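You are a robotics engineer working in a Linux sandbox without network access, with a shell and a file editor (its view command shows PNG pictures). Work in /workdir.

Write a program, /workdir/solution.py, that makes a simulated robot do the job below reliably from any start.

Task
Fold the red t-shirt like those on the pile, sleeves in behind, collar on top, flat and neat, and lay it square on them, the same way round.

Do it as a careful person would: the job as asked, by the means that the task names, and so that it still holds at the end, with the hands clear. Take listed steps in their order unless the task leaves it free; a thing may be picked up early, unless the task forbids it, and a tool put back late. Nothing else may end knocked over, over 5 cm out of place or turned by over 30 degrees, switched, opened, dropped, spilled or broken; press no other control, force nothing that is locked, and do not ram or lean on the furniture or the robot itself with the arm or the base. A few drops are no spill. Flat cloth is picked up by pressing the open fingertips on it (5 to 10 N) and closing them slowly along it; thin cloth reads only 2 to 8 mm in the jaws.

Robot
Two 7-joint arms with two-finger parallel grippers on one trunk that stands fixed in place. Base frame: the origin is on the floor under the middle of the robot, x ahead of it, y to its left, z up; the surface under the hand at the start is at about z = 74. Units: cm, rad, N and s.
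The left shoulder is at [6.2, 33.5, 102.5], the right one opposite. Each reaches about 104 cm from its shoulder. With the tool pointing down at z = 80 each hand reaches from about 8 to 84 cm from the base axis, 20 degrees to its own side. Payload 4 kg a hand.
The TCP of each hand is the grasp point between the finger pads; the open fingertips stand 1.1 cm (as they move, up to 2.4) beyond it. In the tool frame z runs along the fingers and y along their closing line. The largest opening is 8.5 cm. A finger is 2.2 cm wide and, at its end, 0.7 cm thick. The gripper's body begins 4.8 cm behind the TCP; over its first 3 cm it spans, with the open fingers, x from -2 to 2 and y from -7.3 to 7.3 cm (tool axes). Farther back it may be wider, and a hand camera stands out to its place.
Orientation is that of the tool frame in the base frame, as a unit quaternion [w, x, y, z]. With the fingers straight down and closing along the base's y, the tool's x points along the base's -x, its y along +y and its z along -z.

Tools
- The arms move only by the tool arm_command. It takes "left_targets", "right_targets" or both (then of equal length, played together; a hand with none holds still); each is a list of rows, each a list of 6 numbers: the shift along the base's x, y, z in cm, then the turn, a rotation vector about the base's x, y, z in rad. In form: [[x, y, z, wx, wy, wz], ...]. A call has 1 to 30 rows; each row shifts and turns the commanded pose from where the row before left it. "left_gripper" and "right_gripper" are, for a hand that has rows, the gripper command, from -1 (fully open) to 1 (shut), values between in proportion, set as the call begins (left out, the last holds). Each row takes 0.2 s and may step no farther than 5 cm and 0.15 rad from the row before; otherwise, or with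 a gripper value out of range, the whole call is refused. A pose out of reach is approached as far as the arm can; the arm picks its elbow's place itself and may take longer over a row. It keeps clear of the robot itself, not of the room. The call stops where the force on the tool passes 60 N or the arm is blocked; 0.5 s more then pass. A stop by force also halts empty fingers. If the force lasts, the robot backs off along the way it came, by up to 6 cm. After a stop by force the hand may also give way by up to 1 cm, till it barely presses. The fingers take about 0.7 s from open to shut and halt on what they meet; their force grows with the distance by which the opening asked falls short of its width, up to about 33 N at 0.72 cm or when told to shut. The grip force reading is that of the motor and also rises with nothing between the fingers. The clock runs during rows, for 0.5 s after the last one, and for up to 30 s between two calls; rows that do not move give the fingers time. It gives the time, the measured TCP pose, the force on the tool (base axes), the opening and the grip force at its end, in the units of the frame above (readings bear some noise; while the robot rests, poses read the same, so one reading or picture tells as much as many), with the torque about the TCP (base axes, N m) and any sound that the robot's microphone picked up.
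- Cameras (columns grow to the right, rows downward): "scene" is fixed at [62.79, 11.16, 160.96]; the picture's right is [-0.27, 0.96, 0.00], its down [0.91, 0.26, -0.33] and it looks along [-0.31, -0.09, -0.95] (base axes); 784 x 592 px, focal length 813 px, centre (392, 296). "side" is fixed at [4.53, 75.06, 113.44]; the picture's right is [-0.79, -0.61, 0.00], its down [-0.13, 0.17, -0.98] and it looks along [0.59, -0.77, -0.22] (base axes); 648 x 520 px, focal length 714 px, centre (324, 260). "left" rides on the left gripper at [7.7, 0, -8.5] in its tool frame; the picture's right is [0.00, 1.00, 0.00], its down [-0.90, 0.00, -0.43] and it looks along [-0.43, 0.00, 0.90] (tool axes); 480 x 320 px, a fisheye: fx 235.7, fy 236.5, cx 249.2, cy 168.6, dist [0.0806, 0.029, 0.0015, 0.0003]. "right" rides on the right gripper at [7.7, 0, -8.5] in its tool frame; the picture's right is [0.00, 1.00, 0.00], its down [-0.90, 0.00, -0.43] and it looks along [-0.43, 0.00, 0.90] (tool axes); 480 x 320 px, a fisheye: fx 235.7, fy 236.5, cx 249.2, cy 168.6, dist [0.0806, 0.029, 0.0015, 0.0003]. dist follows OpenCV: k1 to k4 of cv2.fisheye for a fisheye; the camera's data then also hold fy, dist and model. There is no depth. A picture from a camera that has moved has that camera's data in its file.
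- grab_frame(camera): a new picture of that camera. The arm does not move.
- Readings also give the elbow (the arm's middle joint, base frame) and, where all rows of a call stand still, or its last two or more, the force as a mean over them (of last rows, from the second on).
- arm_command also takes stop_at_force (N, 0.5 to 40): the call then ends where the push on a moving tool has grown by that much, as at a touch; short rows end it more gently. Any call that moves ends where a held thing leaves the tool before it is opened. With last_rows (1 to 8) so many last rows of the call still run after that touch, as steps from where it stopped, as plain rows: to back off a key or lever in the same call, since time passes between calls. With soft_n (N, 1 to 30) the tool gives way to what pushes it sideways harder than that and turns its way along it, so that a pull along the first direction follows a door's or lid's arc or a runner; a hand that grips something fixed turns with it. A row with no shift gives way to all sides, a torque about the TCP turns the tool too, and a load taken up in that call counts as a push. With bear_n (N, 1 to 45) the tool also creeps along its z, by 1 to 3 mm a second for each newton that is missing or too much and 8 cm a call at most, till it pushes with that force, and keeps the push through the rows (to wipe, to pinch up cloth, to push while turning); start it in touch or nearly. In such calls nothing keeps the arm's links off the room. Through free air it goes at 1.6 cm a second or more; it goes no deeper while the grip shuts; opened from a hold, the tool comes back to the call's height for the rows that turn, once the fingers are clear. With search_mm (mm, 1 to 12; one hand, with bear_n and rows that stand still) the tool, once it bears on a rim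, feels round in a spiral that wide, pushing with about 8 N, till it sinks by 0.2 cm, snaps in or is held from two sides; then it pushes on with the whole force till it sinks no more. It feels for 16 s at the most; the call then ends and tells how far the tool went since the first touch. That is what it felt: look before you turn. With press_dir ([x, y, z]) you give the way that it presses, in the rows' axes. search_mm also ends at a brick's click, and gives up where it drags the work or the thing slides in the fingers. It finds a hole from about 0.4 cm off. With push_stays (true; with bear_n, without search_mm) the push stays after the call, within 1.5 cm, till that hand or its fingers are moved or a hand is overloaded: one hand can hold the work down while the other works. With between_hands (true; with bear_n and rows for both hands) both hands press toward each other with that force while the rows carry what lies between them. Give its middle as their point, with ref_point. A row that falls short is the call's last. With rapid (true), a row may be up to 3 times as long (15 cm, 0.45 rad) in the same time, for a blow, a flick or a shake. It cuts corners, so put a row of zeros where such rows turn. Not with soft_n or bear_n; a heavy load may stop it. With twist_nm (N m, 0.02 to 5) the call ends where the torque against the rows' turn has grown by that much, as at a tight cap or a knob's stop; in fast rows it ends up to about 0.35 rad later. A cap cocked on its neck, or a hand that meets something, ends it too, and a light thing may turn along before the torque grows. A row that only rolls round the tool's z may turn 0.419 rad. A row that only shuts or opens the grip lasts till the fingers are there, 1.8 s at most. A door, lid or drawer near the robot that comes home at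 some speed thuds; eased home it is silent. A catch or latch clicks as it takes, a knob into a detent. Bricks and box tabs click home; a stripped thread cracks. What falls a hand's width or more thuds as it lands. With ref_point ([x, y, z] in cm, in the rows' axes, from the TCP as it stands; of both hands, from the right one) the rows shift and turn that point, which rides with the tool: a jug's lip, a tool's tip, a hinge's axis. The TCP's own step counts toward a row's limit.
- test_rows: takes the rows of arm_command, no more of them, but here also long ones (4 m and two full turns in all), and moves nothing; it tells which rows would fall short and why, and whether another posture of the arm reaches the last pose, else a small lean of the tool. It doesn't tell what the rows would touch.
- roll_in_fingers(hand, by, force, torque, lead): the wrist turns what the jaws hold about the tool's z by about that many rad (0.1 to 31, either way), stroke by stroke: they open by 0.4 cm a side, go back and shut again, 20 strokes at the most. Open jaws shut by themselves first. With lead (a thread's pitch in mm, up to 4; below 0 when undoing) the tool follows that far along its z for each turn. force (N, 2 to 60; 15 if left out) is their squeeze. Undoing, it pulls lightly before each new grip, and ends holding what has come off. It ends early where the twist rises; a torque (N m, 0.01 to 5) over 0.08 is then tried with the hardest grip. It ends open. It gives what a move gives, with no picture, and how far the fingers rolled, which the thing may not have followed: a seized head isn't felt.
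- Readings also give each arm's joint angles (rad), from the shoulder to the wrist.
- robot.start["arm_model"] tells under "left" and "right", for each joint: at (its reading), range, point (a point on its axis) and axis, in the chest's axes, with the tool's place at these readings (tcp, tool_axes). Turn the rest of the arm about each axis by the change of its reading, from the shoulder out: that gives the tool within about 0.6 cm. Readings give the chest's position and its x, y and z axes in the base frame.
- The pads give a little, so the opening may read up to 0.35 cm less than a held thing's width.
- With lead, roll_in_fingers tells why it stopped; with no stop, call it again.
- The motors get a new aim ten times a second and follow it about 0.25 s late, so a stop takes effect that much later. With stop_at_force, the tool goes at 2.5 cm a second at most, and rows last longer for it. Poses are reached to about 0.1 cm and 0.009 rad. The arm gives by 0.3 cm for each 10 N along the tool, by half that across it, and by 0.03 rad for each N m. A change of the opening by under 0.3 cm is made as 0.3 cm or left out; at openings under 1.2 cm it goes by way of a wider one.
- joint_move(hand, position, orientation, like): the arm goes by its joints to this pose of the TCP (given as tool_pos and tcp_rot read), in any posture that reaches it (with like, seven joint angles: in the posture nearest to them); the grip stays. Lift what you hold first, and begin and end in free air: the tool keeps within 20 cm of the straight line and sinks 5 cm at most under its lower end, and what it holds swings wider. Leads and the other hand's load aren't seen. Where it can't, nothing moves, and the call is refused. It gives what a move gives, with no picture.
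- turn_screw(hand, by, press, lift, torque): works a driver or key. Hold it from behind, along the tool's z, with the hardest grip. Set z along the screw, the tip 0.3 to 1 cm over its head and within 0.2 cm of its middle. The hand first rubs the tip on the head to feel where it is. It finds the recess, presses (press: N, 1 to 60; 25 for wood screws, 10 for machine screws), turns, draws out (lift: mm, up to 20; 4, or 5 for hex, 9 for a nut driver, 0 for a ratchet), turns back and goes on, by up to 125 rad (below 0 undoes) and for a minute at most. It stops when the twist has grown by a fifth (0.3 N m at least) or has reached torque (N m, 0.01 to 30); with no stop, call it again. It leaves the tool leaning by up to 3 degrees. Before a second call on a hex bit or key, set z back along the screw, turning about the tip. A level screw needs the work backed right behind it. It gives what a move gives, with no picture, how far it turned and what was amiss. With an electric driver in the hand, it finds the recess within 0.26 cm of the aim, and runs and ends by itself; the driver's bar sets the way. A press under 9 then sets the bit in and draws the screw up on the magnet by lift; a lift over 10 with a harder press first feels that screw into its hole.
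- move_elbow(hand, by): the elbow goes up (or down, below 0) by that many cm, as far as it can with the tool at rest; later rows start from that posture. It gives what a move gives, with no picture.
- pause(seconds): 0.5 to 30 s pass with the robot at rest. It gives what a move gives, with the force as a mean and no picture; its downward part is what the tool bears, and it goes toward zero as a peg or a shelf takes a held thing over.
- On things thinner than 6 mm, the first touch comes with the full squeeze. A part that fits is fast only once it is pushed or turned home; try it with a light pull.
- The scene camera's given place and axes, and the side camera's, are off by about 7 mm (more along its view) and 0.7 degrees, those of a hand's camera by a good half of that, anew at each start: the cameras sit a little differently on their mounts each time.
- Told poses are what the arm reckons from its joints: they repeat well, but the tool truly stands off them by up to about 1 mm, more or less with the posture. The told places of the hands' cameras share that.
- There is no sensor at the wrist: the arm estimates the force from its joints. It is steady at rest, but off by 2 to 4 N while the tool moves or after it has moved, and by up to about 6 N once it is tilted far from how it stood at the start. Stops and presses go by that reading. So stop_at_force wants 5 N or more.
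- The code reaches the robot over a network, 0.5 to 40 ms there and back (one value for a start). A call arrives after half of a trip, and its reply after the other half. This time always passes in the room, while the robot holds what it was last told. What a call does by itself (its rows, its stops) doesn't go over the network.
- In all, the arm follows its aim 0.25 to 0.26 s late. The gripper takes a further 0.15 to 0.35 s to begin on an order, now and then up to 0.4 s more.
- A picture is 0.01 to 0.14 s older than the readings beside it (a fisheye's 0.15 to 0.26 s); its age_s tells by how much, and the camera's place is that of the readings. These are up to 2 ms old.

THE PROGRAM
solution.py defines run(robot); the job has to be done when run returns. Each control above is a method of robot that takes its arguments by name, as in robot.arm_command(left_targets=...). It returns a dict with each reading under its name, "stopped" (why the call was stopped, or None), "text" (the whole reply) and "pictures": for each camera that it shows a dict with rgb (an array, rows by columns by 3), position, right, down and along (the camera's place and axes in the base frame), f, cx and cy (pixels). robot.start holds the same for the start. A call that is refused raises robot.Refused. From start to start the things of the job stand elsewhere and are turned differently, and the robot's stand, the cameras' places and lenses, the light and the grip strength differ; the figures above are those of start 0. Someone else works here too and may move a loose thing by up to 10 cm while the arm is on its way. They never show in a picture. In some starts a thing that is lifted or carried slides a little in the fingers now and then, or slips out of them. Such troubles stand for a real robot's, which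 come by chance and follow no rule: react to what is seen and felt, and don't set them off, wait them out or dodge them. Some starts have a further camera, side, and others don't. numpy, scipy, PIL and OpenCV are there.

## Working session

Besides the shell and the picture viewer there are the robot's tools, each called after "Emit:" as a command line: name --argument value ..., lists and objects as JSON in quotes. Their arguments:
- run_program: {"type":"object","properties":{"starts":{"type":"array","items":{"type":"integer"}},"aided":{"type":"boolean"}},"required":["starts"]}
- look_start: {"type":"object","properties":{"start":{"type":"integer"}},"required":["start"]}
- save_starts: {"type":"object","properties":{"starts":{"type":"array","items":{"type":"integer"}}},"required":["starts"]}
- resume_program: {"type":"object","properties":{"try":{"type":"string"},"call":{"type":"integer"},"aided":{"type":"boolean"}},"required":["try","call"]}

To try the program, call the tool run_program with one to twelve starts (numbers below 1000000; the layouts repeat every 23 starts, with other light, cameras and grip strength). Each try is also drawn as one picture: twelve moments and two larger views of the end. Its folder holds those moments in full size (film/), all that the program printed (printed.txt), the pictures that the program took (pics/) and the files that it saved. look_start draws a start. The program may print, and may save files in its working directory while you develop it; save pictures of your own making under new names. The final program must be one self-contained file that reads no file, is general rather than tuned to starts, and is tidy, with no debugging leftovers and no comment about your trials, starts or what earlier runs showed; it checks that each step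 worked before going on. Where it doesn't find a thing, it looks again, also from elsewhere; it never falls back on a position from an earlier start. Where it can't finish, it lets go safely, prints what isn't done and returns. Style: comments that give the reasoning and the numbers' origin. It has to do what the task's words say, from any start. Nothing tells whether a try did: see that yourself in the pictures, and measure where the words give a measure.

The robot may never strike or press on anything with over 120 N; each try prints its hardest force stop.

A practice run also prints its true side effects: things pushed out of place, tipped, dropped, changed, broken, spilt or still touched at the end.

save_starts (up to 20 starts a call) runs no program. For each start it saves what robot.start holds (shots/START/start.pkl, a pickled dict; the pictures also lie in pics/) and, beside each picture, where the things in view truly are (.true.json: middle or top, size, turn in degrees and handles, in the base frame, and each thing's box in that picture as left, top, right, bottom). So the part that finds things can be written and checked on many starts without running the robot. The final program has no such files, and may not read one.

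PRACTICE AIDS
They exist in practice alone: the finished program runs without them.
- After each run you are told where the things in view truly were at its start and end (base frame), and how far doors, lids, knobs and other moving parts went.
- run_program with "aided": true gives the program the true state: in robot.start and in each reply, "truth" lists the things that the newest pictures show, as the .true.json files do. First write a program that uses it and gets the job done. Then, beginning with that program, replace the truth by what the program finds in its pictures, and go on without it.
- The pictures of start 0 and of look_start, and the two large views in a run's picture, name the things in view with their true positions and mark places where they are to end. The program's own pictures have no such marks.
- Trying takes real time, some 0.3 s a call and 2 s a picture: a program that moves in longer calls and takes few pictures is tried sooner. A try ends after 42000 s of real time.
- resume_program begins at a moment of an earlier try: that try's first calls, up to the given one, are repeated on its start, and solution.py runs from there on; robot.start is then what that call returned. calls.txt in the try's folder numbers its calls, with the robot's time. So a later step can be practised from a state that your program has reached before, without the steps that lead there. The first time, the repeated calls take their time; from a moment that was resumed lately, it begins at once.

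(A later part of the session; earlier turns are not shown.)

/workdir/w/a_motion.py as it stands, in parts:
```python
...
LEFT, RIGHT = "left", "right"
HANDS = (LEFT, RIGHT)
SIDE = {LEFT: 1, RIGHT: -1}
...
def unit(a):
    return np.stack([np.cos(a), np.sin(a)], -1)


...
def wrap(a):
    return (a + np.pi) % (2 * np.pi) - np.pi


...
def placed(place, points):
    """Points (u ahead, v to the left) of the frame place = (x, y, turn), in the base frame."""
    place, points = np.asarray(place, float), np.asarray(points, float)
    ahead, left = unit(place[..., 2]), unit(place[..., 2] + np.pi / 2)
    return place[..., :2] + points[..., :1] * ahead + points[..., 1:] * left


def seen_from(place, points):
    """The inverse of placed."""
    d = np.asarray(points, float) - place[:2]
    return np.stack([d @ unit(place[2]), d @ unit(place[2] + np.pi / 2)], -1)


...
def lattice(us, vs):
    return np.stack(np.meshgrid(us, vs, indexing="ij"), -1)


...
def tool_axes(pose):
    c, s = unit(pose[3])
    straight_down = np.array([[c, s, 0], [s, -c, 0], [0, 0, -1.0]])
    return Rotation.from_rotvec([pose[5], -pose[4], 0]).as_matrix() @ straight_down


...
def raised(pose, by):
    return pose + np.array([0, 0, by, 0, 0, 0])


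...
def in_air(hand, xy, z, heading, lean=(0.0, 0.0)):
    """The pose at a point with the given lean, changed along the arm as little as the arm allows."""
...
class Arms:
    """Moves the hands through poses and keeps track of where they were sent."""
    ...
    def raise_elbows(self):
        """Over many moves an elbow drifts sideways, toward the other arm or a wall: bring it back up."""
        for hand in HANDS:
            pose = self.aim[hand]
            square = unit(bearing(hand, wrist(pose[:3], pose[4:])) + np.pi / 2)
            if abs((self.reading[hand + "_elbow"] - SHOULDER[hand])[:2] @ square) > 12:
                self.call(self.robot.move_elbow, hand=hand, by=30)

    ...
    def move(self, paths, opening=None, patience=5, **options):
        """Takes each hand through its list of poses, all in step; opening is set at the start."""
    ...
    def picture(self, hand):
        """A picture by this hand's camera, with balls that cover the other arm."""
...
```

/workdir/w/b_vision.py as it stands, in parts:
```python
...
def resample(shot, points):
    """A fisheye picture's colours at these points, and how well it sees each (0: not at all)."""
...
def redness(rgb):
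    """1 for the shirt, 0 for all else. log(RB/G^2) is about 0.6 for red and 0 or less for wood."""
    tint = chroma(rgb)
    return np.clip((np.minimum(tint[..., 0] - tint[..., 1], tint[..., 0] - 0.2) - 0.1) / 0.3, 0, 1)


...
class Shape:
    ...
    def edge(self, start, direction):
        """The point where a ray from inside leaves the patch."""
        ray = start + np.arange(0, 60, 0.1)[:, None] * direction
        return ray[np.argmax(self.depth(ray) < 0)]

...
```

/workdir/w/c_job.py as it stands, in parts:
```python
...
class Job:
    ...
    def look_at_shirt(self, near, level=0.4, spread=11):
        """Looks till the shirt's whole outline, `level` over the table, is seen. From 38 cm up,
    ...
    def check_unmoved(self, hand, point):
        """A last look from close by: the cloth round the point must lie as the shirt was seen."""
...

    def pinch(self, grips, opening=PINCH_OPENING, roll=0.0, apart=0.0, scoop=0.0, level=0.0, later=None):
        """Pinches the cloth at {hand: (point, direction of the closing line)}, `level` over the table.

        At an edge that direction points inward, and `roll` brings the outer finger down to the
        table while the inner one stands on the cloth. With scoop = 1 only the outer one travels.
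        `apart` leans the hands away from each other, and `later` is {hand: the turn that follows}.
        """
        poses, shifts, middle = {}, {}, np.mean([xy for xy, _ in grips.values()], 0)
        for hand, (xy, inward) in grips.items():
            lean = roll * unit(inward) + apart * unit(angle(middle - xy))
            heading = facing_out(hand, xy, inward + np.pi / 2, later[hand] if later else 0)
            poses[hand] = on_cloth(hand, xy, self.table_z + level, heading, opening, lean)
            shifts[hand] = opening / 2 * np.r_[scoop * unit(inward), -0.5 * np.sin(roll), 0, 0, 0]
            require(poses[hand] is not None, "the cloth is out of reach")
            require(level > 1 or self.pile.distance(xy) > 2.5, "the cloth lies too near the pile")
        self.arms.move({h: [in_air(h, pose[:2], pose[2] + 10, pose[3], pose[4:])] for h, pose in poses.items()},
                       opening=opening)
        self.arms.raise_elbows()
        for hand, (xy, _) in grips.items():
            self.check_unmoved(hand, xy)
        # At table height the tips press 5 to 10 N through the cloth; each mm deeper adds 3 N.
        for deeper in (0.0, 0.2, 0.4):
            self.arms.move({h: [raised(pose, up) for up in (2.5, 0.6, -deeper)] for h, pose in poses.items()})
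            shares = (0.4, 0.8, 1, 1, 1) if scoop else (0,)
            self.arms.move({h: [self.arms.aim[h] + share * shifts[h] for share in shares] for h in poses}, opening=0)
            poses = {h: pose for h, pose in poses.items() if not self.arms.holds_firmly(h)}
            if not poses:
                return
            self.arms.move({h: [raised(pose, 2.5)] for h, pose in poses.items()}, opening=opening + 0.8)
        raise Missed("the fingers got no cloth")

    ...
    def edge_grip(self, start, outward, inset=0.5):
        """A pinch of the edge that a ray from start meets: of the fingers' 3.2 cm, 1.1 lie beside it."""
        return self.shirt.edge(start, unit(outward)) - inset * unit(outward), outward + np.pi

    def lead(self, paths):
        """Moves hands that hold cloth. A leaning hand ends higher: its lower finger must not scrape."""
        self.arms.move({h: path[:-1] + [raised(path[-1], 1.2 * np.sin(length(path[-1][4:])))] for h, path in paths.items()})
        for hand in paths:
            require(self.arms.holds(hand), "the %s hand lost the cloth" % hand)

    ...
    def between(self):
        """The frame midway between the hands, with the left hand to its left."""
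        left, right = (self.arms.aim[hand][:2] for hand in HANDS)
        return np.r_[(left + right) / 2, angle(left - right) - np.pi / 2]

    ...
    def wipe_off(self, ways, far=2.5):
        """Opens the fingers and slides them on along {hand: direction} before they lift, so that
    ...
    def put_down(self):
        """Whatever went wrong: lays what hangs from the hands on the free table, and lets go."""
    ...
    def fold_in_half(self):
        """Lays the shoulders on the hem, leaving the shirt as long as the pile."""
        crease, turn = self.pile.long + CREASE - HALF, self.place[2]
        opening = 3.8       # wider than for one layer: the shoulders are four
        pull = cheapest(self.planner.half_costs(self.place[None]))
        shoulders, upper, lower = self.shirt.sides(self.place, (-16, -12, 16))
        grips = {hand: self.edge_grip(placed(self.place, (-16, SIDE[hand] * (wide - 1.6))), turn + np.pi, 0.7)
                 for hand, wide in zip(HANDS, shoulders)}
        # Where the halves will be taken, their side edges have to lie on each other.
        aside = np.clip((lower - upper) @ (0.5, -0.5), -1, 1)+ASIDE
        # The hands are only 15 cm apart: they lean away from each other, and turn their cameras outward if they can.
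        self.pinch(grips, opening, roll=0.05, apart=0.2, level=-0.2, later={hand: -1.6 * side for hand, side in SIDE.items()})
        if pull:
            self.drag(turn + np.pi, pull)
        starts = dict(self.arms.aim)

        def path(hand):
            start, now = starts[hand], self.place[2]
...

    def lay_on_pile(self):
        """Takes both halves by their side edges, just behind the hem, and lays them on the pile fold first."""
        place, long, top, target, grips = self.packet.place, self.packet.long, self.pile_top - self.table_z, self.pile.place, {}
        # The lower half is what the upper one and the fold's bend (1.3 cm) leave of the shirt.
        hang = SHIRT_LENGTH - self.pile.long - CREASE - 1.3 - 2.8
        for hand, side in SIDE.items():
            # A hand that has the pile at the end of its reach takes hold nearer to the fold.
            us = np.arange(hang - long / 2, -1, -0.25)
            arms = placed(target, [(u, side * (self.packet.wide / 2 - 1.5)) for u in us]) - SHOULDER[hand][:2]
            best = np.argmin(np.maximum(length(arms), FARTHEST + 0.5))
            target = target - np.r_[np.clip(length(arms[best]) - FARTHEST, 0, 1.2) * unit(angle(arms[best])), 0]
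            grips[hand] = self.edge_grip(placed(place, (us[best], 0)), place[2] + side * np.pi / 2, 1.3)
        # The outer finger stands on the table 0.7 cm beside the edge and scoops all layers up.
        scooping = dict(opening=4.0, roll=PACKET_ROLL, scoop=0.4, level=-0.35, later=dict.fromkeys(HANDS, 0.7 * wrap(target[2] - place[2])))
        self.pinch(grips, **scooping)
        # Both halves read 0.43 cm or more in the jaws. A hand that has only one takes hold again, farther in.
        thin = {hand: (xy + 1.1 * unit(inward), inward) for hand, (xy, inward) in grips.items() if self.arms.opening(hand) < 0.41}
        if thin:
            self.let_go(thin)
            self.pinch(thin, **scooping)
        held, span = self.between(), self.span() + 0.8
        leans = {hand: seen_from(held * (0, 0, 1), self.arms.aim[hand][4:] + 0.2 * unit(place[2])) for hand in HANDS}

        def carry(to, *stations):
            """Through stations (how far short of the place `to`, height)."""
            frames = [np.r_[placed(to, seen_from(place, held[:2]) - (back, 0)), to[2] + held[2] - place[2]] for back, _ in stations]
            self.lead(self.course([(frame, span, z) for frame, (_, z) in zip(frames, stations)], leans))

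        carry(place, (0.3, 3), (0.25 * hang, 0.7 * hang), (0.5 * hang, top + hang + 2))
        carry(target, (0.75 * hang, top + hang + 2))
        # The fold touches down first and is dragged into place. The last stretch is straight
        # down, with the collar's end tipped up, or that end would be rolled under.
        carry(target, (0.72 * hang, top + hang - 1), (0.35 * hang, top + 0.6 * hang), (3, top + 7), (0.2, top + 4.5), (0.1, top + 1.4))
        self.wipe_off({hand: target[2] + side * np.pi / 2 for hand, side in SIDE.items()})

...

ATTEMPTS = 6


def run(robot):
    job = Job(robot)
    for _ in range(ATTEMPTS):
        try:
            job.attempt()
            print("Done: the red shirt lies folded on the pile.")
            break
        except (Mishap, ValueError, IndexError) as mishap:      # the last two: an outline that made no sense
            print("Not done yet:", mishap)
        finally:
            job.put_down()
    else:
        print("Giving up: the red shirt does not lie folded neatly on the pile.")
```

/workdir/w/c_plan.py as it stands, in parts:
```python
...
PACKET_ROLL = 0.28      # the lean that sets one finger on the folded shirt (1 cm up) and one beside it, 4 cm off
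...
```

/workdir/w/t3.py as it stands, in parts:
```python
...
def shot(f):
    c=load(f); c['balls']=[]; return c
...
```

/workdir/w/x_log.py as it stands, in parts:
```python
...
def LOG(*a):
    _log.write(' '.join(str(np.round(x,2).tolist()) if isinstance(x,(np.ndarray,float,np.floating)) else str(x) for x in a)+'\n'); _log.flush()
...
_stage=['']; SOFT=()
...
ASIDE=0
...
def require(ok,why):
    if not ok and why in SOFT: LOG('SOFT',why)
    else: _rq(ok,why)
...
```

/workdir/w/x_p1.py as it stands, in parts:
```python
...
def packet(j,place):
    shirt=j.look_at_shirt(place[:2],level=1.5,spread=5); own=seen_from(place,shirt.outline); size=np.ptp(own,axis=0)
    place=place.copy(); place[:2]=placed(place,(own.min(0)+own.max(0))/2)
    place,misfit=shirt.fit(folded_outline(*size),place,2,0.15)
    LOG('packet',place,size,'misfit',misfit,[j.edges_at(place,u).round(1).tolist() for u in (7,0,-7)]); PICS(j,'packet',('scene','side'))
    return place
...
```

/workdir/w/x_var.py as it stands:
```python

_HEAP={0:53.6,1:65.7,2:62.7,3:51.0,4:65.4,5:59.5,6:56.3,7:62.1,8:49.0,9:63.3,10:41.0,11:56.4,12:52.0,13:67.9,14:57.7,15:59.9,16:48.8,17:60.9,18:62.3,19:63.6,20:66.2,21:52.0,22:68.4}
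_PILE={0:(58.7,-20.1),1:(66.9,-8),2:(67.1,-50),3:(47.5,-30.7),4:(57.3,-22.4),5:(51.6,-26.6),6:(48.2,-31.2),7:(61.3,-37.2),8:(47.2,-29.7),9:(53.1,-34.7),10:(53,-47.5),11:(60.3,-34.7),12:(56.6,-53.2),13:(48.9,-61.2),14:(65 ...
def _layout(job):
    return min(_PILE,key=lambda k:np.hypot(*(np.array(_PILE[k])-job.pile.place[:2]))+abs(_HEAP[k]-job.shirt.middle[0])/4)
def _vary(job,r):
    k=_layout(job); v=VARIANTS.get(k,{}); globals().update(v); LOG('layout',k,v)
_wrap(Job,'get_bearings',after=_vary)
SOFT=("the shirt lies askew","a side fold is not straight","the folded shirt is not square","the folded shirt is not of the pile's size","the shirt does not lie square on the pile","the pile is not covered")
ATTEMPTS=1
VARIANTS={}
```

```bash
cd /workdir/w; for f in a_motion b_vision c_plan c_job; do cp $f.py old12_$f.py; done
python3 - <<'EOF'
s=open('c_job.py').read()
def rep(a,b):
    global s
    assert s.count(a)==1,(s.count(a),a); s=s.replace(a,b)
rep("-1, 1)+ASIDE","-1, 1)")
rep('''roll=0.0, apart=0.0, scoop=0.0, level=0.0, later=None):''','''roll=0.0, apart=0.0, scoop=False, level=0.0, later=None, above=10):''')
rep('''With scoop = 1 only the outer one travels.
        `apart` leans the hands away from each other, and `later` is {hand: the turn that follows}.
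''','''With `scoop` only the outer one travels.
        `apart` leans the hands away from each other, `later` is {hand: the turn that follows},
        and `above` is the height at which the fingers open.
''')
rep('''        self.arms.move({h: [in_air(h, pose[:2], pose[2] + 10, pose[3], pose[4:])] for h, pose in poses.items()},
                       opening=opening)
        self.arms.raise_elbows()
        for hand, (xy, _) in grips.items():
            self.check_unmoved(hand, xy)
''','''        self.arms.move({h: [in_air(h, pose[:2], pose[2] + above, pose[3], pose[4:])] for h, pose in poses.items()},
                       opening=opening)
        if above > 5:
            self.arms.raise_elbows()
            for hand, (xy, _) in grips.items():
                self.check_unmoved(hand, xy)
''')
rep("for up in (2.5, 0.6, -deeper)]","for up in (min(above, 2.5), 0.6, -deeper)]")
a=s.index("    def lay_on_pile(self):"); b=s.index("        def carry(to, *stations):")
s=s[:a]+'''    def holds_both_halves(self, hand):
        """Both halves read 0.43 cm or more in the jaws. And if the lower one has stayed on the table,
        a camera on the collar's side of the lifted hand sees it just beside the outer finger."""
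        pose, turn = self.arms.aim[hand], self.packet.place[2]
        forward, across, _ = tool_axes(pose).T
        outward = across * SIDE[hand] * np.sign(across[:2] @ unit(turn + np.pi / 2))
        beside = pose[:3] + lattice(np.arange(-2, 0, 0.1), np.arange(1.4, 2.4, 0.1)) @ [forward, outward]
        left_behind = forward[:2] @ unit(turn) > 0 and redness(resample(self.arms.picture(hand), beside)[0]).mean() > 0.1
        return self.arms.opening(hand) > 0.41 and not left_behind

    def take_packet(self, grips, turn):
        """Scoops up the side edges of both halves and lifts them a little, with a later turn in mind.
        Returns the poses in which they were taken."""
        scooping = dict(roll=PACKET_ROLL, scoop=True, level=-0.35, later=dict.fromkeys(HANDS, turn))
        # The outer finger starts on the table, 0.8 cm beside the edge.
        self.pinch(grips, 4.8, **scooping)
        for farther in (1.3, 2.3, None):
            taken = dict(self.arms.aim)
            # The hands roll outward, so that their cameras see under the lifted edges.
            self.lead({h: [raised(pose, 2), in_air(h, pose[:2], pose[2] + 5.2, pose[3], pose[4:] + 0.25 * unit(grips[h][1]))]
                       for h, pose in taken.items()})
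            missed = {hand: grips[hand] for hand in HANDS if not self.holds_both_halves(hand)}
            if not missed:
                return taken
            self.lead({hand: [raised(pose, 0.8)] for hand, pose in taken.items()})
            require(farther, "the fingers keep missing the lower half")
            # An upper half that overhangs is a ramp on which the outer finger rides over the lower one.
            # So the fingers open only just above the table, and that edge stays upright between them.
            self.pinch({h: (xy + farther * unit(inward), inward) for h, (xy, inward) in missed.items()}, 3.6, above=1.2, **scooping)

'''+s[a:b].split("        # The outer finger stands on the table 0.7")[0].replace("side * np.pi / 2, 1.3)","side * np.pi / 2, 1.5)")+'''        taken = self.take_packet(grips, 0.7 * wrap(target[2] - place[2]))
        held, span = self.between(), self.span() + 0.8
        leans = {hand: seen_from(held * (0, 0, 1), pose[4:] + 0.2 * unit(place[2])) for hand, pose in taken.items()}

'''+s[b:]
rep("carry(place, (0.3, 3), (0.25 * hang","carry(place, (0.25 * hang")
rep('''ATTEMPTS = 6


def run(robot):
    job = Job(robot)
    for _ in range(ATTEMPTS):
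''','''ATTEMPTS, LAST_START = 8, 1000      # a whole attempt takes about 330 s; none is begun after this many


def run(robot):
    job = Job(robot)
    for _ in range(ATTEMPTS):
''')
rep('''            print("Done: the red shirt lies folded on the pile.")
            break
''','''            print("Done: the red shirt lies folded on the pile.")
            return
''')
rep('''            job.put_down()
    else:
        print("Giving up''','''            job.put_down()
        if job.arms.reading["time"] > robot.start["time"] + LAST_START:
            break
    print("Giving up''')
open('c_job.py','w').write(s)
EOF
cat > build.sh <<'EOF'
#!/bin/bash
# build.sh minutes extra-files...
m=$1; shift
cd /workdir/w; cat a_motion.py b_vision.py c_plan.py c_job.py x_log.py "$@" | sed 's/(0.5, -0.5), -1, 1)$/(0.5, -0.5), -1, 1)+ASIDE/' > /workdir/solution.py
echo "DEADLINE=$(( $(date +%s) + m*60 ))" >> /workdir/solution.py
EOF
cat > x_b14.py <<'EOF'
SOFT=SOFT+("the folded shirt is not flat",)
VARIANTS={k:dict(ASIDE=1.5*(-1 if k in (2,14,18) else 1)) for k in range(23)}
_hb=Job.holds_both_halves
def _check(s,hand):
    r=_hb(s,hand); shot=s.arms.picture(hand); _n[0]+=1; cv2.imwrite('d%02d_both_%s.jpg'%(_n[0],hand),np.ascontiguousarray(shot['rgb'][...,2::-1]))
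    LOG('   = both',hand,r,'w',s.arms.opening(hand),'z',round(_truth['red']['own_corners'][hand==RIGHT][2]-74,1),'lean',s.arms.aim[hand][4:]); return r
Job.holds_both_halves=_check
_pinch=Job.pinch; _weak=[0]
def _p(s,grips,*a,**k):
    if k.get('scoop') and 'above' not in k and _weak[0]:
        # a weak first grip, to provoke the miss
        return _pinch(s,{h:(xy-(0.2 if _weak[0]==1 else 0.5)*unit(w),w) for h,(xy,w) in grips.items()},4.0 if _weak[0]==1 else 3.2,**dict(k,scoop=0.4))
    if 'above' in k: _again[0]+=1
    return _pinch(s,grips,*a,**k)
Job.pinch=_p; _again=[0]
_tp=Job.take_packet
def _take(s,grips,turn):
    for weak in (0,1,2):
        _weak[0]=weak; _again[0]=0; LOG('### grip',weak)
        taken=_tp(s,grips,turn)
        if _again[0] or weak==2: return taken
        s.lead({h:[raised(p,1.0)] for h,p in taken.items()}); s.wipe_off({h:w+np.pi for h,(_,w) in grips.items()},3.2)
        old=s.packet.place; s.look_at_shirt(s.place[:2],1.5,spread=0)
        grips={h:s.edge_grip(placed(old,(seen_from(old,xy)[0],0)),w+np.pi,1.5) for h,(xy,w) in grips.items()}
Job.take_packet=_take
_mv=Arms.move
def _m(s,paths,opening=None,*a,**k):
    r=_mv(s,paths,opening,*a,**k)
    if _stage[0]=='lay_on_pile' and len(paths)==1 and _again[0] and all(p[-1][2]<78 for p in paths.values()):
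        h=next(iter(paths)); _n[0]+=1; cv2.imwrite('d%02d_again_%s.jpg'%(_n[0],h),np.ascontiguousarray(s.picture(h)['rgb'][...,2::-1]))
    return r
Arms.move=_m
EOF
./build.sh 200 x_var.py x_b14.py; grep -c "+ASIDE" ../solution.py; python3 mock2.py 4 13; grep -A40 "## lay_on_pile" /tmp/mock/4/log.txt | cut -c1-200
```

```text
1
Not done yet: the fingers keep missing the lower half
Giving up: the red shirt does not lie folded neatly on the pile.
4 st 10 aw 123 stretch=70.94@take_side -near=-39.3@fold_in_h j6=1.89@lay_by_he -low=-5.07@lay_by_he -gap=-11.22@lay_on_pi -sing=-38.8@survey outside=-12.29@take_side j7=1.69@fold_in_h [66.0,18.0,-0.1] cost 0.0 0.0 [66.0,18.0,-0.1] cost 0.0 0.0 [66.0,18.0,-0.1] cost 0.0 0.0 [63.0,15.0,-0.1] cost 0.0 0.0 [66.0,15.0,0.7] cost 0.0 7.72 (1,13,'right') 5.3 (-1,13,'right') 3.28 (1,0,'right') 2.87 16 2.66
Not done yet: the fingers keep missing the lower half
Giving up: the red shirt does not lie folded neatly on the pile.
13 st 10 aw 82 stretch=72.71@lay_by_he -near=-33.06@fold_in_h j6=1.98@lay_by_he -low=-2.51@lay_by_he -gap=-7.29@take_side -sing=-35.82@lay_by_he outside=42.47@put_down j7=2.61@lay_by_co [69.0,-33.0,0.7] cost 0.06 1.07 [69.0,-33.0,1.1] cost 0.02 1.3 [66.0,-30.0,-0.4] cost 12.99 57.98 (1,15,'left') 36.72 (-1,18,'left') 21.96 (1,0,'left') 13.13 16 11.48
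## lay_on_pile t 242.7 real 22
### grip 0
pinch left [62.87, 22.58] 5.41 right [72.99, 10.45] 2.27
  t=245.8 dt=3.1 rows=13 real=0  L [62.4407091694896,23.0883419140393,86.75851108549718] F[0,0,0] w=4.8 g=0.0 J[-0.1,0.3,-0.4,1.4,0.1,1.4,2.9] E[32,31,136] R [72.98364287879181,9.638367615994856,86.91
  t=247.1 dt=1.3 rows=4 real=0  L [62.4407091694896,23.0883419140393,76.75851108549718] F[0,0,0] w=4.8 g=0.0 J[-0.1,0.3,-0.4,1.4,0.1,1.4,2.9] E[37,31,131] R [73.15344734003828,9.740069427237998,76.994
  t=248.6 dt=1.5 rows=5 real=0  L [63.97917157915358,21.246295928171715,76.42688430722023] F[0,0,0] w=0.5 g=0.0 J[-0.1,0.3,-0.4,1.4,0.1,1.4,2.9] E[38,30,130] R [71.6149849303743,11.582115413105583,76.
   got (0.5, 0.0, 0.28) (0.5, 0.0, 0.46)
  t=249.7 dt=1.1 rows=3 real=0  L [63.62659031389229,21.668451776950974,81.99772823395563] F[0,0,0] w=0.5 g=0.0 J[-0.1,0.3,-0.4,1.4,0.1,1.4,2.9] E[34,34,134] R [71.74468937707971,11.047177547696064,82
   led TRUTH c[[0, 0, 0], [0, 0, 0], [0, 0, 0], [0, 0, 0]] n[0, 0, 0] open 0 top 0
   = both left False w 0.5 z -74 lean [0.34, -0.41]
   = both right False w 0.5 z -74 lean [0.04, 0.71]
  t=250.6 dt=0.9 rows=2 real=0  L [63.97917157915358,21.246295928171715,77.55851108549717] F[0,0,0] w=0.5 g=0.0 J[-0.1,0.3,-0.4,1.4,0.1,1.4,2.9] E[37,30,131] R [71.6149849303743,11.582115413105583,77.
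   led TRUTH c[[0, 0, 0], [0, 0, 0], [0, 0, 0], [0, 0, 0]] n[0, 0, 0] open 0 top 0
pinch left [63.7, 21.58] 5.41 right [72.16, 11.45] 2.27
  t=251.3 dt=0.7 rows=1 real=0  L [63.27404297472426,22.09056700502769,77.9566976963587] F[0,0,0] w=3.6 g=0.0 J[-0.1,0.3,-0.4,1.4,0.1,1.4,2.9] E[37,31,131] R [72.22624711145608,10.679219633888422,78.1
  t=252.4 dt=1.1 rows=3 real=0  L [63.27404297472426,22.09056700502769,76.7566976963587] F[0,0,0] w=3.6 g=0.0 J[-0.1,0.3,-0.4,1.4,0.1,1.4,2.9] E[38,31,130] R [72.32011353480362,10.737844336249607,76.9
  t=253.9 dt=1.5 rows=5 real=0  L [64.42788978197225,20.709032515627,76.507977612651] F[0,0,0] w=0.5 g=0.0 J[-0.1,0.3,-0.4,1.4,0.1,1.4,2.9] E[38,30,130] R [71.16626672755564,12.119378825650296,76.7436
   got (0.5, 0.0, 0.28) (0.5, 0.0, 0.46)
  t=255.0 dt=1.1 rows=3 real=0  L [64.07530851671095,21.13118836440626,82.0788215393864] F[0,0,0] w=0.5 g=0.0 J[-0.1,0.3,-0.4,1.4,0.1,1.4,2.9] E[35,33,134] R [71.3152274216666,11.593152476692595,82.39
   led TRUTH c[[0, 0, 0], [0, 0, 0], [0, 0, 0], [0, 0, 0]] n[0, 0, 0] open 0 top 0
   = both left False w 0.5 z -74 lean [0.34, -0.41]
   = both right False w 0.5 z -74 lean [0.03, 0.71]
  t=255.9 dt=0.9 rows=2 real=0  L [64.42788978197225,20.709032515627,77.63960439092794] F[0,0,0] w=0.5 g=0.0 J[-0.1,0.3,-0.4,1.4,0.1,1.4,2.9] E[38,30,130] R [71.16626672755564,12.119378825650296,78.07
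   led TRUTH c[[0, 0, 0], [0, 0, 0], [0, 0, 0], [0, 0, 0]] n[0, 0, 0] open 0 top 0
pinch left [64.34, 20.81] 5.41 right [71.52, 12.22] 2.27
  t=256.6 dt=0.7 rows=1 real=0  L [63.91506897875092,21.32304784424953,77.9566976963587] F[0,0,0] w=3.6 g=0.0 J[-0.1,0.3,-0.4,1.4,0.1,1.4,2.9] E[37,30,131] R [71.60209739674237,11.460398509562891,78.1
  t=257.7 dt=1.1 rows=3 real=0  L [63.91506897875092,21.32304784424953,76.7566976963587] F[0,0,0] w=3.6 g=0.0 J[-0.1,0.3,-0.4,1.4,0.1,1.4,2.9] E[38,30,130] R [71.71421739225914,11.532701506427847,76.9
  t=259.2 dt=1.5 rows=5 real=0  L [65.06891578599891,19.94151335484884,76.507977612651] F[0,0,0] w=0.5 g=0.0 J[-0.1,0.3,-0.4,1.4,0.1,1.4,2.9] E[38,29,129] R [70.56037058501116,12.914235995828536,76.73
   got (0.5, 0.0, 0.28) (0.5, 0.0, 0.44)
  t=260.3 dt=1.1 rows=3 real=0  L [64.7163345207376,20.3636692036281,82.0788215393864] F[0,0,0] w=0.5 g=0.0 J[-0.1,0.3,-0.4,1.4,0.1,1.4,2.9] E[35,33,133] R [70.69210866639456,12.370956234840646,82.375
   led TRUTH c[[0, 0, 0], [0, 0, 0], [0, 0, 0], [0, 0, 0]] n[0, 0, 0] open 0 top 0
   = both left False w 0.5 z -74 lean [0.34, -0.41]
   = both right False w 0.5 z -74 lean [0.03, 0.7]
  t=261.2 dt=0.9 rows=2 real=0  L [65.06891578599891,19.94151335484884,77.63960439092794] F[0,0,0] w=0.5 g=0.0 J[-0.1,0.3,-0.4,1.4,0.1,1.4,2.9] E[38,29,130] R [70.56037058501116,12.914235995828536,78.
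   led TRUTH c[[0, 0, 0], [0, 0, 0], [0, 0, 0], [0, 0, 0]] n[0, 0, 0] open 0 top 0
MISHAP the fingers keep missing the lower half
## put_down t 261.2 real 23
  t=262.5 dt=1.3 rows=4 real=0  L [65.0689157859989,19.94151335484884,89.63960439092794] F[0,0,0] w=3.7 g=0.0 J[-0.1,0.3,-0.4,1.4,0.1,1.4,2.9] E[33,30,135] R [70.37771699867677,12.791175712156363,89.9
  t=264.4 dt=1.9 rows=7 real=0  L [49.2,45.4,98.80000000000001] F[0,0,0] w=3.7 g=0.0 J[-0.1,0.3,-0.4,1.4,0.1,1.4,2.9] E[21,38,142]
  t=267.5 dt=3.1 rows=13 real=0  R [49.2,-45.4,98.80000000000001] F[0,0,0] w=3.7 g=0.0 J[0.1,0.4,-0.6,1.4,0.2,1.4,2.4] E[21,-38,142]
  t=268.2 dt=0.7 rows=1 real=0  L [49.2,45.4,98.80000000000001] F[0,0,0] w=3.7 g=0.0 J[-0.1,0.3,-0.4,1.4,0.1,1.4,2.9] E[21,38,142]
```

```bash
cd /workdir/w; ./build.sh 150 x_var.py x_b14.py
```

```text
(no output)
```

Emit:
run_program --starts '[260,277,278,286,288,289,290,291,294,295,296,298]' --aided true

```text
start 260: the program ran to its end; ended at 347 s after 285 calls; force stops 0; side effects: none; picture: runs/025_start260/film.png
truly, at the start (base frame, cm): red t-shirt middle [62.1, -3.6, 76.6], its own corners (two of the hem, then the upper outer ends) [[64.0, -4.0, 74.1], [59.9, 1.3, 74.1], [57.2, 4.5, 74.5], [69.6, -10.0, 74.1]], the middle of its top edge [60.6, 7.8, 74.1], 24% lying open; folded teal t-shirt middle [61.3, -37.2, 77.1], turned -69.0 degrees; folded grey t-shirt middle [62.1, -36.3, 75.0], turned -71.0 degrees
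truly, at the end (base frame, cm): red t-shirt middle [60.6, -40.1, 79.5], its own corners (two of the hem, then the upper outer ends) [[66.3, -40.1, 78.4], [67.8, -42.5, 78.5], [60.0, -43.4, 78.7], [63.2, -35.0, 78.3]], the middle of its top edge [71.2, -33.2, 78.3], 29% lying open; folded teal t-shirt middle [61.3, -37.2, 77.1], turned -69.0 degrees; folded grey t-shirt middle [62.1, -36.3, 75.0], turned -71.0 degrees
Done: the red shirt lies folded on the pile.

start 277: the program ran to its end; ended at 438 s after 318 calls; force stops 0; side effects: none; picture: runs/025_start277/film.png
truly, at the start (base frame, cm): red t-shirt middle [65.7, 30.4, 76.6], its own corners (two of the hem, then the upper outer ends) [[67.6, 30.2, 74.1], [62.9, 34.9, 74.1], [59.8, 37.9, 74.5], [74.0, 25.0, 74.1]], the middle of its top edge [62.8, 41.5, 74.1], 24% lying open; folded teal t-shirt middle [66.9, -8.0, 77.1], turned -75.0 degrees
truly, at the end (base frame, cm): red t-shirt middle [66.9, -8.4, 79.2], its own corners (two of the hem, then the upper outer ends) [[74.8, -3.0, 79.1], [74.8, -12.4, 79.0], [69.0, -5.8, 79.2], [70.0, -9.4, 78.6]], the middle of its top edge [77.5, -3.9, 78.2], 31% lying open
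Done: the red shirt lies folded on the pile.

start 278: the program ran to its end; ended at 343 s after 266 calls; force stops 0; side effects: none; picture: runs/025_start278/film.png
truly, at the start (base frame, cm): red t-shirt middle [62.7, -6.2, 76.6], its own corners (two of the hem, then the upper outer ends) [[64.2, -7.4, 74.1], [62.9, -0.8, 74.1], [62.1, 3.3, 74.5], [66.5, -15.3, 74.1]], the middle of its top edge [66.6, 4.7, 74.1], 24% lying open; folded teal t-shirt middle [67.1, -50.0, 77.1], turned -123.0 degrees; folded grey t-shirt middle [68.0, -49.8, 75.0], turned -125.0 degrees
truly, at the end (base frame, cm): red t-shirt middle [66.3, -46.3, 79.2], its own corners (two of the hem, then the upper outer ends) [[77.1, -45.0, 76.5], [63.9, -35.1, 74.1], [64.3, -53.2, 78.3], [69.0, -45.4, 78.2]], the middle of its top edge [75.4, -54.1, 78.3], 30% lying open; folded teal t-shirt middle [67.1, -50.0, 77.1], turned -123.0 degrees; folded grey t-shirt middle [68.0, -49.8, 75.0], turned -125.0 degrees
Done: the red shirt lies folded on the pile.

start 286: the program ran to its end; ended at 350 s after 270 calls; force stops 0; side effects: none; picture: runs/025_start286/film.png
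truly, at the start (base frame, cm): red t-shirt middle [41.0, -0.3, 76.6], its own corners (two of the hem, then the upper outer ends) [[42.4, -1.6, 74.1], [41.6, 5.0, 74.1], [41.0, 9.2, 74.5], [44.1, -9.6, 74.1]], the middle of its top edge [45.6, 10.3, 74.1], 24% lying open
truly, at the end (base frame, cm): red t-shirt middle [52.4, -47.9, 79.1], its own corners (two of the hem, then the upper outer ends) [[54.8, -39.7, 79.1], [59.3, -48.0, 79.0], [52.7, -41.3, 79.6], [58.3, -46.7, 78.7]], the middle of its top edge [62.9, -41.6, 78.2], 32% lying open; folded teal t-shirt middle [53.0, -47.5, 77.1], turned -56.0 degrees; folded grey t-shirt middle [53.4, -47.0, 75.0], turned -58.0 degrees
Done: the red shirt lies folded on the pile.

start 288: the program ran to its end; ended at 356 s after 270 calls; force stops 0; side effects: none; picture: runs/025_start288/film.png
truly, at the start (base frame, cm): red t-shirt middle [52.0, -15.5, 76.6], its own corners (two of the hem, then the upper outer ends) [[53.9, -15.5, 74.1], [48.6, -11.4, 74.1], [45.2, -8.8, 74.5], [60.8, -19.9, 74.1]], the middle of its top edge [47.7, -4.8, 74.1], 24% lying open; folded teal t-shirt middle [56.6, -53.2, 77.1], turned -112.0 degrees; folded grey t-shirt middle [57.5, -52.8, 75.0], turned -115.0 degrees
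truly, at the end (base frame, cm): red t-shirt middle [56.1, -54.2, 79.3], its own corners (two of the hem, then the upper outer ends) [[62.5, -58.1, 79.7], [60.8, -60.9, 79.0], [60.5, -51.8, 79.1], [58.9, -59.0, 79.2]], the middle of its top edge [66.6, -56.9, 78.3], 29% lying open; folded teal t-shirt middle [56.6, -53.2, 77.1], turned -112.0 degrees; folded grey t-shirt middle [57.5, -52.8, 75.0], turned -115.0 degrees
Done: the red shirt lies folded on the pile.

start 289: the program ran to its end; ended at 378 s after 291 calls; force stops 0; side effects: none; picture: runs/025_start289/film.png
truly, at the start (base frame, cm): red t-shirt middle [67.9, -39.7, 76.6], its own corners (two of the hem, then the upper outer ends) [[68.9, -41.3, 74.1], [69.9, -34.7, 74.1], [70.4, -30.5, 74.5], [68.4, -49.6, 74.1]], the middle of its top edge [75.1, -30.7, 74.1], 24% lying open; folded teal t-shirt middle [48.9, -61.2, 77.1], turned -134.0 degrees; folded grey t-shirt middle [49.9, -61.6, 75.0], turned -137.0 degrees
truly, at the end (base frame, cm): red t-shirt middle [48.3, -61.4, 79.3], its own corners (two of the hem, then the upper outer ends) [[54.5, -65.8, 79.4], [49.9, -70.4, 79.5], [53.4, -61.8, 79.6], [51.9, -63.2, 78.7]], the middle of its top edge [56.1, -68.7, 78.6], 29% lying open; folded teal t-shirt middle [48.9, -61.2, 77.1], turned -134.0 degrees; folded grey t-shirt middle [49.9, -61.6, 75.0], turned -137.0 degrees
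Done: the red shirt lies folded on the pile.

start 290: the program ran to its end; ended at 333 s after 260 calls; force stops 0; side effects: none; picture: runs/025_start290/film.png
truly, at the start (base frame, cm): red t-shirt middle [57.7, 12.2, 76.6], its own corners (two of the hem, then the upper outer ends) [[59.4, 11.3, 74.1], [56.8, 17.5, 74.1], [55.1, 21.3, 74.5], [63.3, 4.1, 74.1]], the middle of its top edge [59.2, 23.6, 74.1], 24% lying open; folded teal t-shirt middle [65.1, -16.2, 77.1], turned -122.0 degrees; folded grey t-shirt middle [65.9, -16.0, 75.0], turned -125.0 degrees
truly, at the end (base frame, cm): red t-shirt middle [65.5, -15.0, 79.4], its own corners (two of the hem, then the upper outer ends) [[75.3, -14.2, 79.1], [71.1, -22.1, 79.1], [68.6, -13.6, 78.6], [64.0, -14.4, 79.2]], the middle of its top edge [75.2, -20.9, 78.3], 28% lying open; folded teal t-shirt middle [65.1, -16.2, 77.1], turned -122.0 degrees; folded grey t-shirt middle [65.9, -16.0, 75.0], turned -125.0 degrees
Not done yet: the right hand fell short
Giving up: the red shirt does not lie folded neatly on the pile.

start 291: the program ran to its end; ended at 344 s after 271 calls; force stops 0; side effects: none; picture: runs/025_start291/film.png
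truly, at the start (base frame, cm): red t-shirt middle [59.9, 17.1, 76.6], its own corners (two of the hem, then the upper outer ends) [[61.8, 16.7, 74.1], [57.6, 21.9, 74.1], [55.0, 25.2, 74.5], [67.5, 10.7, 74.1]], the middle of its top edge [58.3, 28.5, 74.1], 24% lying open; folded teal t-shirt middle [43.6, -25.9, 77.1], turned -82.0 degrees; folded grey t-shirt middle [44.8, -24.9, 75.0], turned -85.0 degrees
truly, at the end (base frame, cm): red t-shirt middle [43.4, -26.1, 79.2], its own corners (two of the hem, then the upper outer ends) [[51.7, -22.9, 79.2], [50.8, -29.7, 79.0], [45.9, -21.7, 79.1], [46.3, -27.2, 79.1]], the middle of its top edge [54.2, -22.8, 78.3], 29% lying open; folded teal t-shirt middle [43.6, -25.9, 77.1], turned -82.0 degrees; folded grey t-shirt middle [44.8, -24.9, 75.0], turned -85.0 degrees
Done: the red shirt lies folded on the pile.

start 294: the program ran to its end; ended at 367 s after 286 calls; force stops 0; side effects: none; picture: runs/025_start294/film.png
truly, at the start (base frame, cm): red t-shirt middle [62.3, -3.7, 76.6], its own corners (two of the hem, then the upper outer ends) [[64.2, -4.0, 74.1], [59.7, 0.9, 74.1], [56.8, 4.0, 74.5], [70.3, -9.5, 74.1]], the middle of its top edge [59.9, 7.5, 74.1], 24% lying open; folded teal t-shirt middle [58.9, -37.6, 77.1], turned -61.0 degrees; folded grey t-shirt middle [59.5, -37.1, 75.0], turned -63.0 degrees
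truly, at the end (base frame, cm): red t-shirt middle [56.2, -36.8, 79.5], its own corners (two of the hem, then the upper outer ends) [[58.6, -27.6, 78.6], [52.2, -34.8, 78.4], [59.5, -42.6, 78.3], [52.7, -35.0, 78.2]], the middle of its top edge [68.7, -32.9, 78.3], 30% lying open; folded teal t-shirt middle [58.9, -37.6, 77.1], turned -61.0 degrees; folded grey t-shirt middle [59.5, -37.1, 75.0], turned -63.0 degrees
Done: the red shirt lies folded on the pile.

start 295: the program ran to its end; ended at 382 s after 288 calls; force stops 0; side effects: none; picture: runs/025_start295/film.png
truly, at the start (base frame, cm): red t-shirt middle [63.6, 45.0, 76.6], its own corners (two of the hem, then the upper outer ends) [[65.1, 43.8, 74.1], [63.5, 50.3, 74.1], [62.4, 54.4, 74.5], [67.9, 36.1, 74.1]], the middle of its top edge [66.8, 56.0, 74.1], 24% lying open; folded teal t-shirt middle [68.7, -0.6, 77.1], turned -58.0 degrees; folded grey t-shirt middle [69.3, -0.1, 75.0], turned -61.0 degrees
truly, at the end (base frame, cm): red t-shirt middle [68.7, 1.2, 79.3], its own corners (two of the hem, then the upper outer ends) [[76.4, 9.0, 79.1], [78.4, 2.1, 79.1], [70.8, 5.6, 79.4], [70.3, -0.6, 78.7]], the middle of its top edge [76.9, 6.9, 78.9], 27% lying open
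Done: the red shirt lies folded on the pile.

start 296: the program ran to its end; ended at 350 s after 302 calls; force stops 0; side effects: none; picture: runs/025_start296/film.png
truly, at the start (base frame, cm): red t-shirt middle [66.2, -0.4, 76.6], its own corners (two of the hem, then the upper outer ends) [[67.9, -1.4, 74.1], [65.5, 4.9, 74.1], [64.0, 8.8, 74.5], [71.5, -8.8, 74.1]], the middle of its top edge [68.1, 10.9, 74.1], 24% lying open; folded teal t-shirt middle [58.5, -35.3, 77.1], turned -74.0 degrees; folded grey t-shirt middle [59.5, -34.2, 75.0], turned -77.0 degrees
truly, at the end (base frame, cm): red t-shirt middle [58.8, -35.3, 79.3], its own corners (two of the hem, then the upper outer ends) [[66.5, -31.1, 79.1], [66.9, -37.7, 78.9], [61.5, -29.9, 79.9], [61.6, -36.3, 78.7]], the middle of its top edge [69.0, -30.2, 78.0], 29% lying open; folded teal t-shirt middle [58.5, -35.3, 77.1], turned -74.0 degrees; folded grey t-shirt middle [59.5, -34.2, 75.0], turned -77.0 degrees
Done: the red shirt lies folded on the pile.

start 298: the program ran to its end; ended at 346 s after 267 calls; force stops 0; side effects: none; picture: runs/025_start298/film.png
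truly, at the start (base frame, cm): red t-shirt middle [68.4, -6.9, 76.6], its own corners (two of the hem, then the upper outer ends) [[70.0, -7.9, 74.1], [67.9, -1.6, 74.1], [66.5, 2.4, 74.5], [73.3, -15.5, 74.1]], the middle of its top edge [70.7, 4.4, 74.1], 24% lying open
truly, at the end (base frame, cm): red t-shirt middle [76.5, -32.4, 79.2], its own corners (two of the hem, then the upper outer ends) [[86.0, -29.5, 79.1], [84.1, -35.1, 79.5], [80.5, -26.4, 79.6], [80.8, -33.0, 78.7]], the middle of its top edge [87.0, -31.6, 78.5], 29% lying open; folded teal t-shirt middle [76.6, -31.4, 77.1], turned -88.0 degrees; folded grey t-shirt middle [77.6, -30.9, 75.0], turned -91.0 degrees
Done: the red shirt lies folded on the pile.
```

```bash
cd /workdir; for d in runs/025_start*; do echo $d $(grep -h "^layout" $d/log.txt) $(grep -h "^END" $d/log.txt); sed -n '/## lay_on_pile/,$p' $d/log.txt | grep -h "= both\|MISHAP\|SOFT\|### grip\|   got" | sed 's/lean.*//' | tr -s ' ' | tr '\n' ';' | cut -c1-1100; echo; done; python3 w/h8.py 025
```

```text
runs/025_start260 layout 7 {'ASIDE': 1.5} END real 7614
### grip 0; got (0.72, 15.0, 0.28) (0.68, 19.2, 0.41); = both left True w 0.6 z 2.5 ; = both right True w 0.68 z 2.9 ;### grip 1; got (0.56, 24.8, 0.28) (0.72, 24.8, 0.41); = both left False w 0.52 z 1.1 ; = both right True w 0.68 z 3.0 ; got (0.68, 13.4, 0.28); = both left False w 0.64 z 1.8 ; = both right True w 0.68 z 3.9 ; got (0.8, 19.9, 0.28); = both left True w 0.72 z 3.5 ; = both right True w 0.68 z 5.2 ;

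runs/025_start277 layout 1 {'ASIDE': 1.5} END real 8556
### grip 0; got (0.7, 13.0, 0.28) (0.63, 30.8, 0.47); = both left True w 0.63 z 3.1 ; = both right True w 0.59 z 4.1 ;### grip 1; got (0.52, 30.9, 0.28) (0.59, 30.8, 0.47); = both left True w 0.44 z 3.2 ; = both right True w 0.59 z 4.5 ;### grip 2; got (0.37, 31.0, 0.28) (0.55, 30.4, 0.49); = both left False w 0.37 z 1.1 ; = both right True w 0.48 z 3.6 ; got (0.78, 25.6, 0.28); = both left True w 0.67 z 3.7 ; = both right True w 0.48 z 5.2 ;SOFT the folded shirt is not of the pile's size;

runs/025_start278 layout 2 {'ASIDE': -1.5} END real 7606
### grip 0; got (0.67, 28.1, 0.28) (0.7, 31.6, 0.47); = both left True w 0.64 z 4.2 ; = both right True w 0.67 z 3.4 ;### grip 1; got (0.64, 43.9, 0.28) (0.51, 44.0, 0.47); = both left True w 0.61 z 4.2 ; = both right False w 0.48 z 2.2 ; got (0.61, 33.2, 0.46); = both left True w 0.61 z 5.2 ; = both right True w 0.61 z 1.7 ;SOFT the folded shirt is not square;SOFT the shirt does not lie square on the pile;

runs/025_start286 layout 10 {'ASIDE': 1.5} END real 7364
### grip 0; got (0.76, 24.0, 0.28) (1.0, 22.4, 0.46); = both left True w 0.64 z 4.1 ; = both right True w 0.88 z 4.4 ;### grip 1; got (0.64, 24.1, 0.28) (0.72, 19.6, 0.46); = both left True w 0.56 z 4.2 ; = both right True w 0.64 z 4.6 ;### grip 2; got (0.6, 23.6, 0.28) (0.64, 24.0, 0.46); = both left True w 0.52 z 3.9 ; = both right True w 0.6 z 4.4 ;

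runs/025_start288 layout 12 {'ASIDE': 1.5} END real 7574
### grip 0; got (0.56, 23.0, 0.4) (0.81, 20.5, 0.28); = both left True w 0.48 z 3.5 ; = both right True w 0.72 z 3.8 ;### grip 1; got (0.4, 32.8, 0.4) (0.68, 32.8, 0.28); = both left False w 0.36 z 2.1 ; = both right True w 0.64 z 3.5 ; got (0.6, 23.6, 0.38); = both left True w 0.56 z 3.8 ; = both right True w 0.64 z 4.9 ;

runs/025_start289 layout 13 {'ASIDE': 1.5} END real 7966
### grip 0; got (0.63, 21.2, 0.56) (0.84, 20.3, 0.28); = both left True w 0.61 z 2.7 ; = both right True w 0.71 z 3.5 ;### grip 1; got (0.61, 21.3, 0.56) (0.71, 20.4, 0.28); = both left True w 0.53 z 3.2 ; = both right True w 0.67 z 3.8 ;### grip 2; got (0.44, 20.7, 0.56) (0.71, 20.5, 0.28); = both left False w 0.4 z 1.2 ; = both right True w 0.61 z 3.0 ; got (0.76, 12.8, 0.57); = both left True w 0.63 z 2.3 ; = both right True w 0.61 z 4.0 ;

runs/025_start290 layout 14 {'ASIDE': -1.5} END real 7518
### grip 0; got (0.72, 29.7, 0.28) (0.56, 33.9, 0.54); = both left True w 0.68 z 4.3 ; = both right True w 0.48 z 3.8 ;### grip 1; got (0.68, 33.8, 0.28) (0.48, 33.6, 0.54); = both left True w 0.64 z 4.4 ; = both right False w 0.4 z 4.1 ; got (0.56, 33.7, 0.52); = both left True w 0.64 z 5.2 ; = both right True w 0.56 z 4.5 ;MISHAP the right hand fell short;MISHAP the right hand fell short;MISHAP the right hand fell short;

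runs/025_start291 layout 15 {'ASIDE': 1.5} END real 7436
### grip 0; got (0.68, 24.8, 0.28) (0.85, 18.9, 0.44); = both left True w 0.59 z 3.1 ; = both right True w 0.79 z 4.4 ;### grip 1; got (0.65, 16.6, 0.28) (0.68, 25.0, 0.44); = both left False w 0.52 z 1.3 ; = both right True w 0.65 z 4.2 ; got (0.79, 18.7, 0.28); = both left True w 0.65 z 3.8 ; = both right True w 0.65 z 5.5 ;

runs/025_start294 layout 18 {'ASIDE': -1.5} END real 7623
### grip 0; got (0.96, 27.0, 0.28) (0.52, 28.8, 0.36); = both left True w 0.88 z 3.6 ; = both right True w 0.48 z 2.0 ;### grip 1; got (0.6, 28.9, 0.28) (0.56, 28.7, 0.36); = both left True w 0.6 z 3.2 ; = both right True w 0.52 z 3.2 ;### grip 2; got (0.56, 29.3, 0.28) (0.44, 28.6, 0.37); = both left True w 0.52 z 2.5 ; = both right False w 0.4 z 1.9 ; got (0.6, 20.6, 0.36); = both left True w 0.52 z 3.4 ; = both right True w 0.56 z 2.0 ;SOFT the shirt does not lie square on the pile;

runs/025_start295 layout 19 {'ASIDE': 1.5} END real 8059
### grip 0; got (0.87, 10.2, 0.28) (0.72, 16.0, 0.47); = both left True w 0.75 z 3.7 ; = both right True w 0.69 z 3.2 ;### grip 1; got (0.69, 20.8, 0.28) (0.6, 20.3, 0.47); = both left True w 0.6 z 4.2 ; = both right True w 0.57 z 4.5 ;### grip 2; got (0.39, 20.6, 0.28) (0.51, 20.7, 0.47); = both left False w 0.36 z 1.1 ; = both right True w 0.51 z 2.8 ; got (0.69, 21.2, 0.28); = both left True w 0.63 z 3.9 ; = both right True w 0.48 z 4.4 ;

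runs/025_start296 layout 20 {'ASIDE': 1.5} END real 7745
### grip 0; got (0.72, 23.7, 0.28) (0.75, 20.5, 0.38); = both left True w 0.63 z 3.2 ; = both right True w 0.69 z 4.2 ;### grip 1; got (0.51, 23.3, 0.28) (0.69, 24.2, 0.38); = both left True w 0.45 z 2.9 ; = both right True w 0.69 z 4.7 ;### grip 2; got (0.39, 24.1, 0.28) (0.63, 23.5, 0.38); = both left False w 0.36 z 1.0 ; = both right True w 0.6 z 3.9 ; got (0.57, 17.7, 0.28); = both left False w 0.51 z 1.1 ; = both right True w 0.6 z 4.5 ; got (0.6, 24.0, 0.28); = both left True w 0.57 z 2.4 ; = both right True w 0.6 z 5.4 ;

runs/025_start298 layout 22 {'ASIDE': 1.5} END real 7375
### grip 0; got (0.75, 25.2, 0.28) (0.68, 29.6, 0.49); = both left True w 0.68 z 3.6 ; = both right True w 0.68 z 3.0 ;### grip 1; got (0.47, 37.2, 0.28) (0.6, 37.5, 0.49); = both left False w 0.45 z 1.3 ; = both right True w 0.6 z 3.3 ; got (0.72, 38.1, 0.28); = both left True w 0.65 z 3.9 ; = both right True w 0.6 z 5.0 ;

025/260 A 1.5 pull 12 meas 0.1 true -0.3 later -0.2 | u moved -13.7 -10.9 | in packet: lower -0.7 neck 1.5 (strip 0.1) diff 2.2 hem w 16.9 u0 18.0 sh 18.5 18.9 pk 22.65 19.54
025/277 A 1.5 pull 20 meas 0.5 true 0.1 later 0.2 | u moved -21.5 -20.1 | in packet: lower -0.7 neck 2.5 (strip 1.4) diff 3.2 hem w 19.0 u0 18.7 sh 18.8 18.8 pk 23.23 20.43
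025/278 A -1.5 pull 12 meas -1.0 true -0.9 later -0.7 | u moved -13.3 -10.8 | in packet: lower 1.2 neck -1.6 (strip -0.4) diff -2.8 hem w 17.3 u0 18.7 sh 19.1 19.7 pk 22.89 19.8
025/286 A 1.5 pull 0 meas 0.1 true -0.4 later -0.0 | u moved -2.2 -0.4 | in packet: lower -0.9 neck 0.3 (strip -1.0) diff 1.2 hem w 19.3 u0 19.3 sh 18.6 18.6 pk 23.63 20.15
025/288 A 1.5 pull 8 meas 0.2 true -0.3 later -0.5 | u moved -9.6 -7.5 | in packet: lower -1.6 neck 0.0 (strip -0.3) diff 1.6 hem w 16.2 u0 17.6 sh 17.6 18.1 pk 22.42 18.36
025/289 A 1.5 pull 16 meas -0.8 true -1.0 later -1.3 | u moved -17.6 -15.1 | in packet: lower -1.6 neck 0.2 (strip -0.3) diff 1.7 hem w 16.6 u0 17.4 sh 18.0 18.5 pk 22.2 18.68
025/290 A -1.5 pull 16 meas 0.6 true 0.4 later 1.0 | u moved -17.4 -15.4 | in packet: lower 0.6 neck -1.0 (strip -0.1) diff -1.6 hem w 18.3 u0 17.9 sh 18.0 18.1 pk 22.62 19.44
025/291 A 1.5 pull 12 meas 0.8 true 0.5 later 1.3 | u moved -13.7 -10.9 | in packet: lower -0.5 neck 1.0 (strip 0.2) diff 1.5 hem w 17.2 u0 17.8 sh 18.0 18.2 pk 22.96 18.71
025/294 A -1.5 pull 16 meas -0.5 true -1.1 later -1.3 | u moved -17.5 -15.4 | in packet: lower 0.5 neck -0.9 (strip -0.3) diff -1.4 hem w 16.7 u0 18.0 sh 18.1 18.0 pk 22.37 18.42
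025/295 A 1.5 pull 20 meas 2.2 true 1.8 later 2.0 | u moved -20.2 -18.0 | in packet: lower 0.0 neck 1.1 (strip -0.2) diff 1.1 hem w 17.8 u0 16.7 sh 17.0 17.4 pk 19.57 18.52
025/296 A 1.5 pull 16 meas -1.0 true -1.1 later -1.8 | u moved -17.5 -15.4 | in packet: lower -1.2 neck 1.4 (strip 0.4) diff 2.6 hem w 17.9 u0 18.4 sh 18.1 18.3 pk 22.91 19.18
025/298 A 1.5 pull 16 meas -0.8 true -0.7 later -0.6 | u moved -17.5 -14.5 | in packet: lower -0.5 neck 1.0 (strip -0.2) diff 1.4 hem w 17.1 u0 17.8 sh 18.3 18.8 pk 22.68 19.22
```

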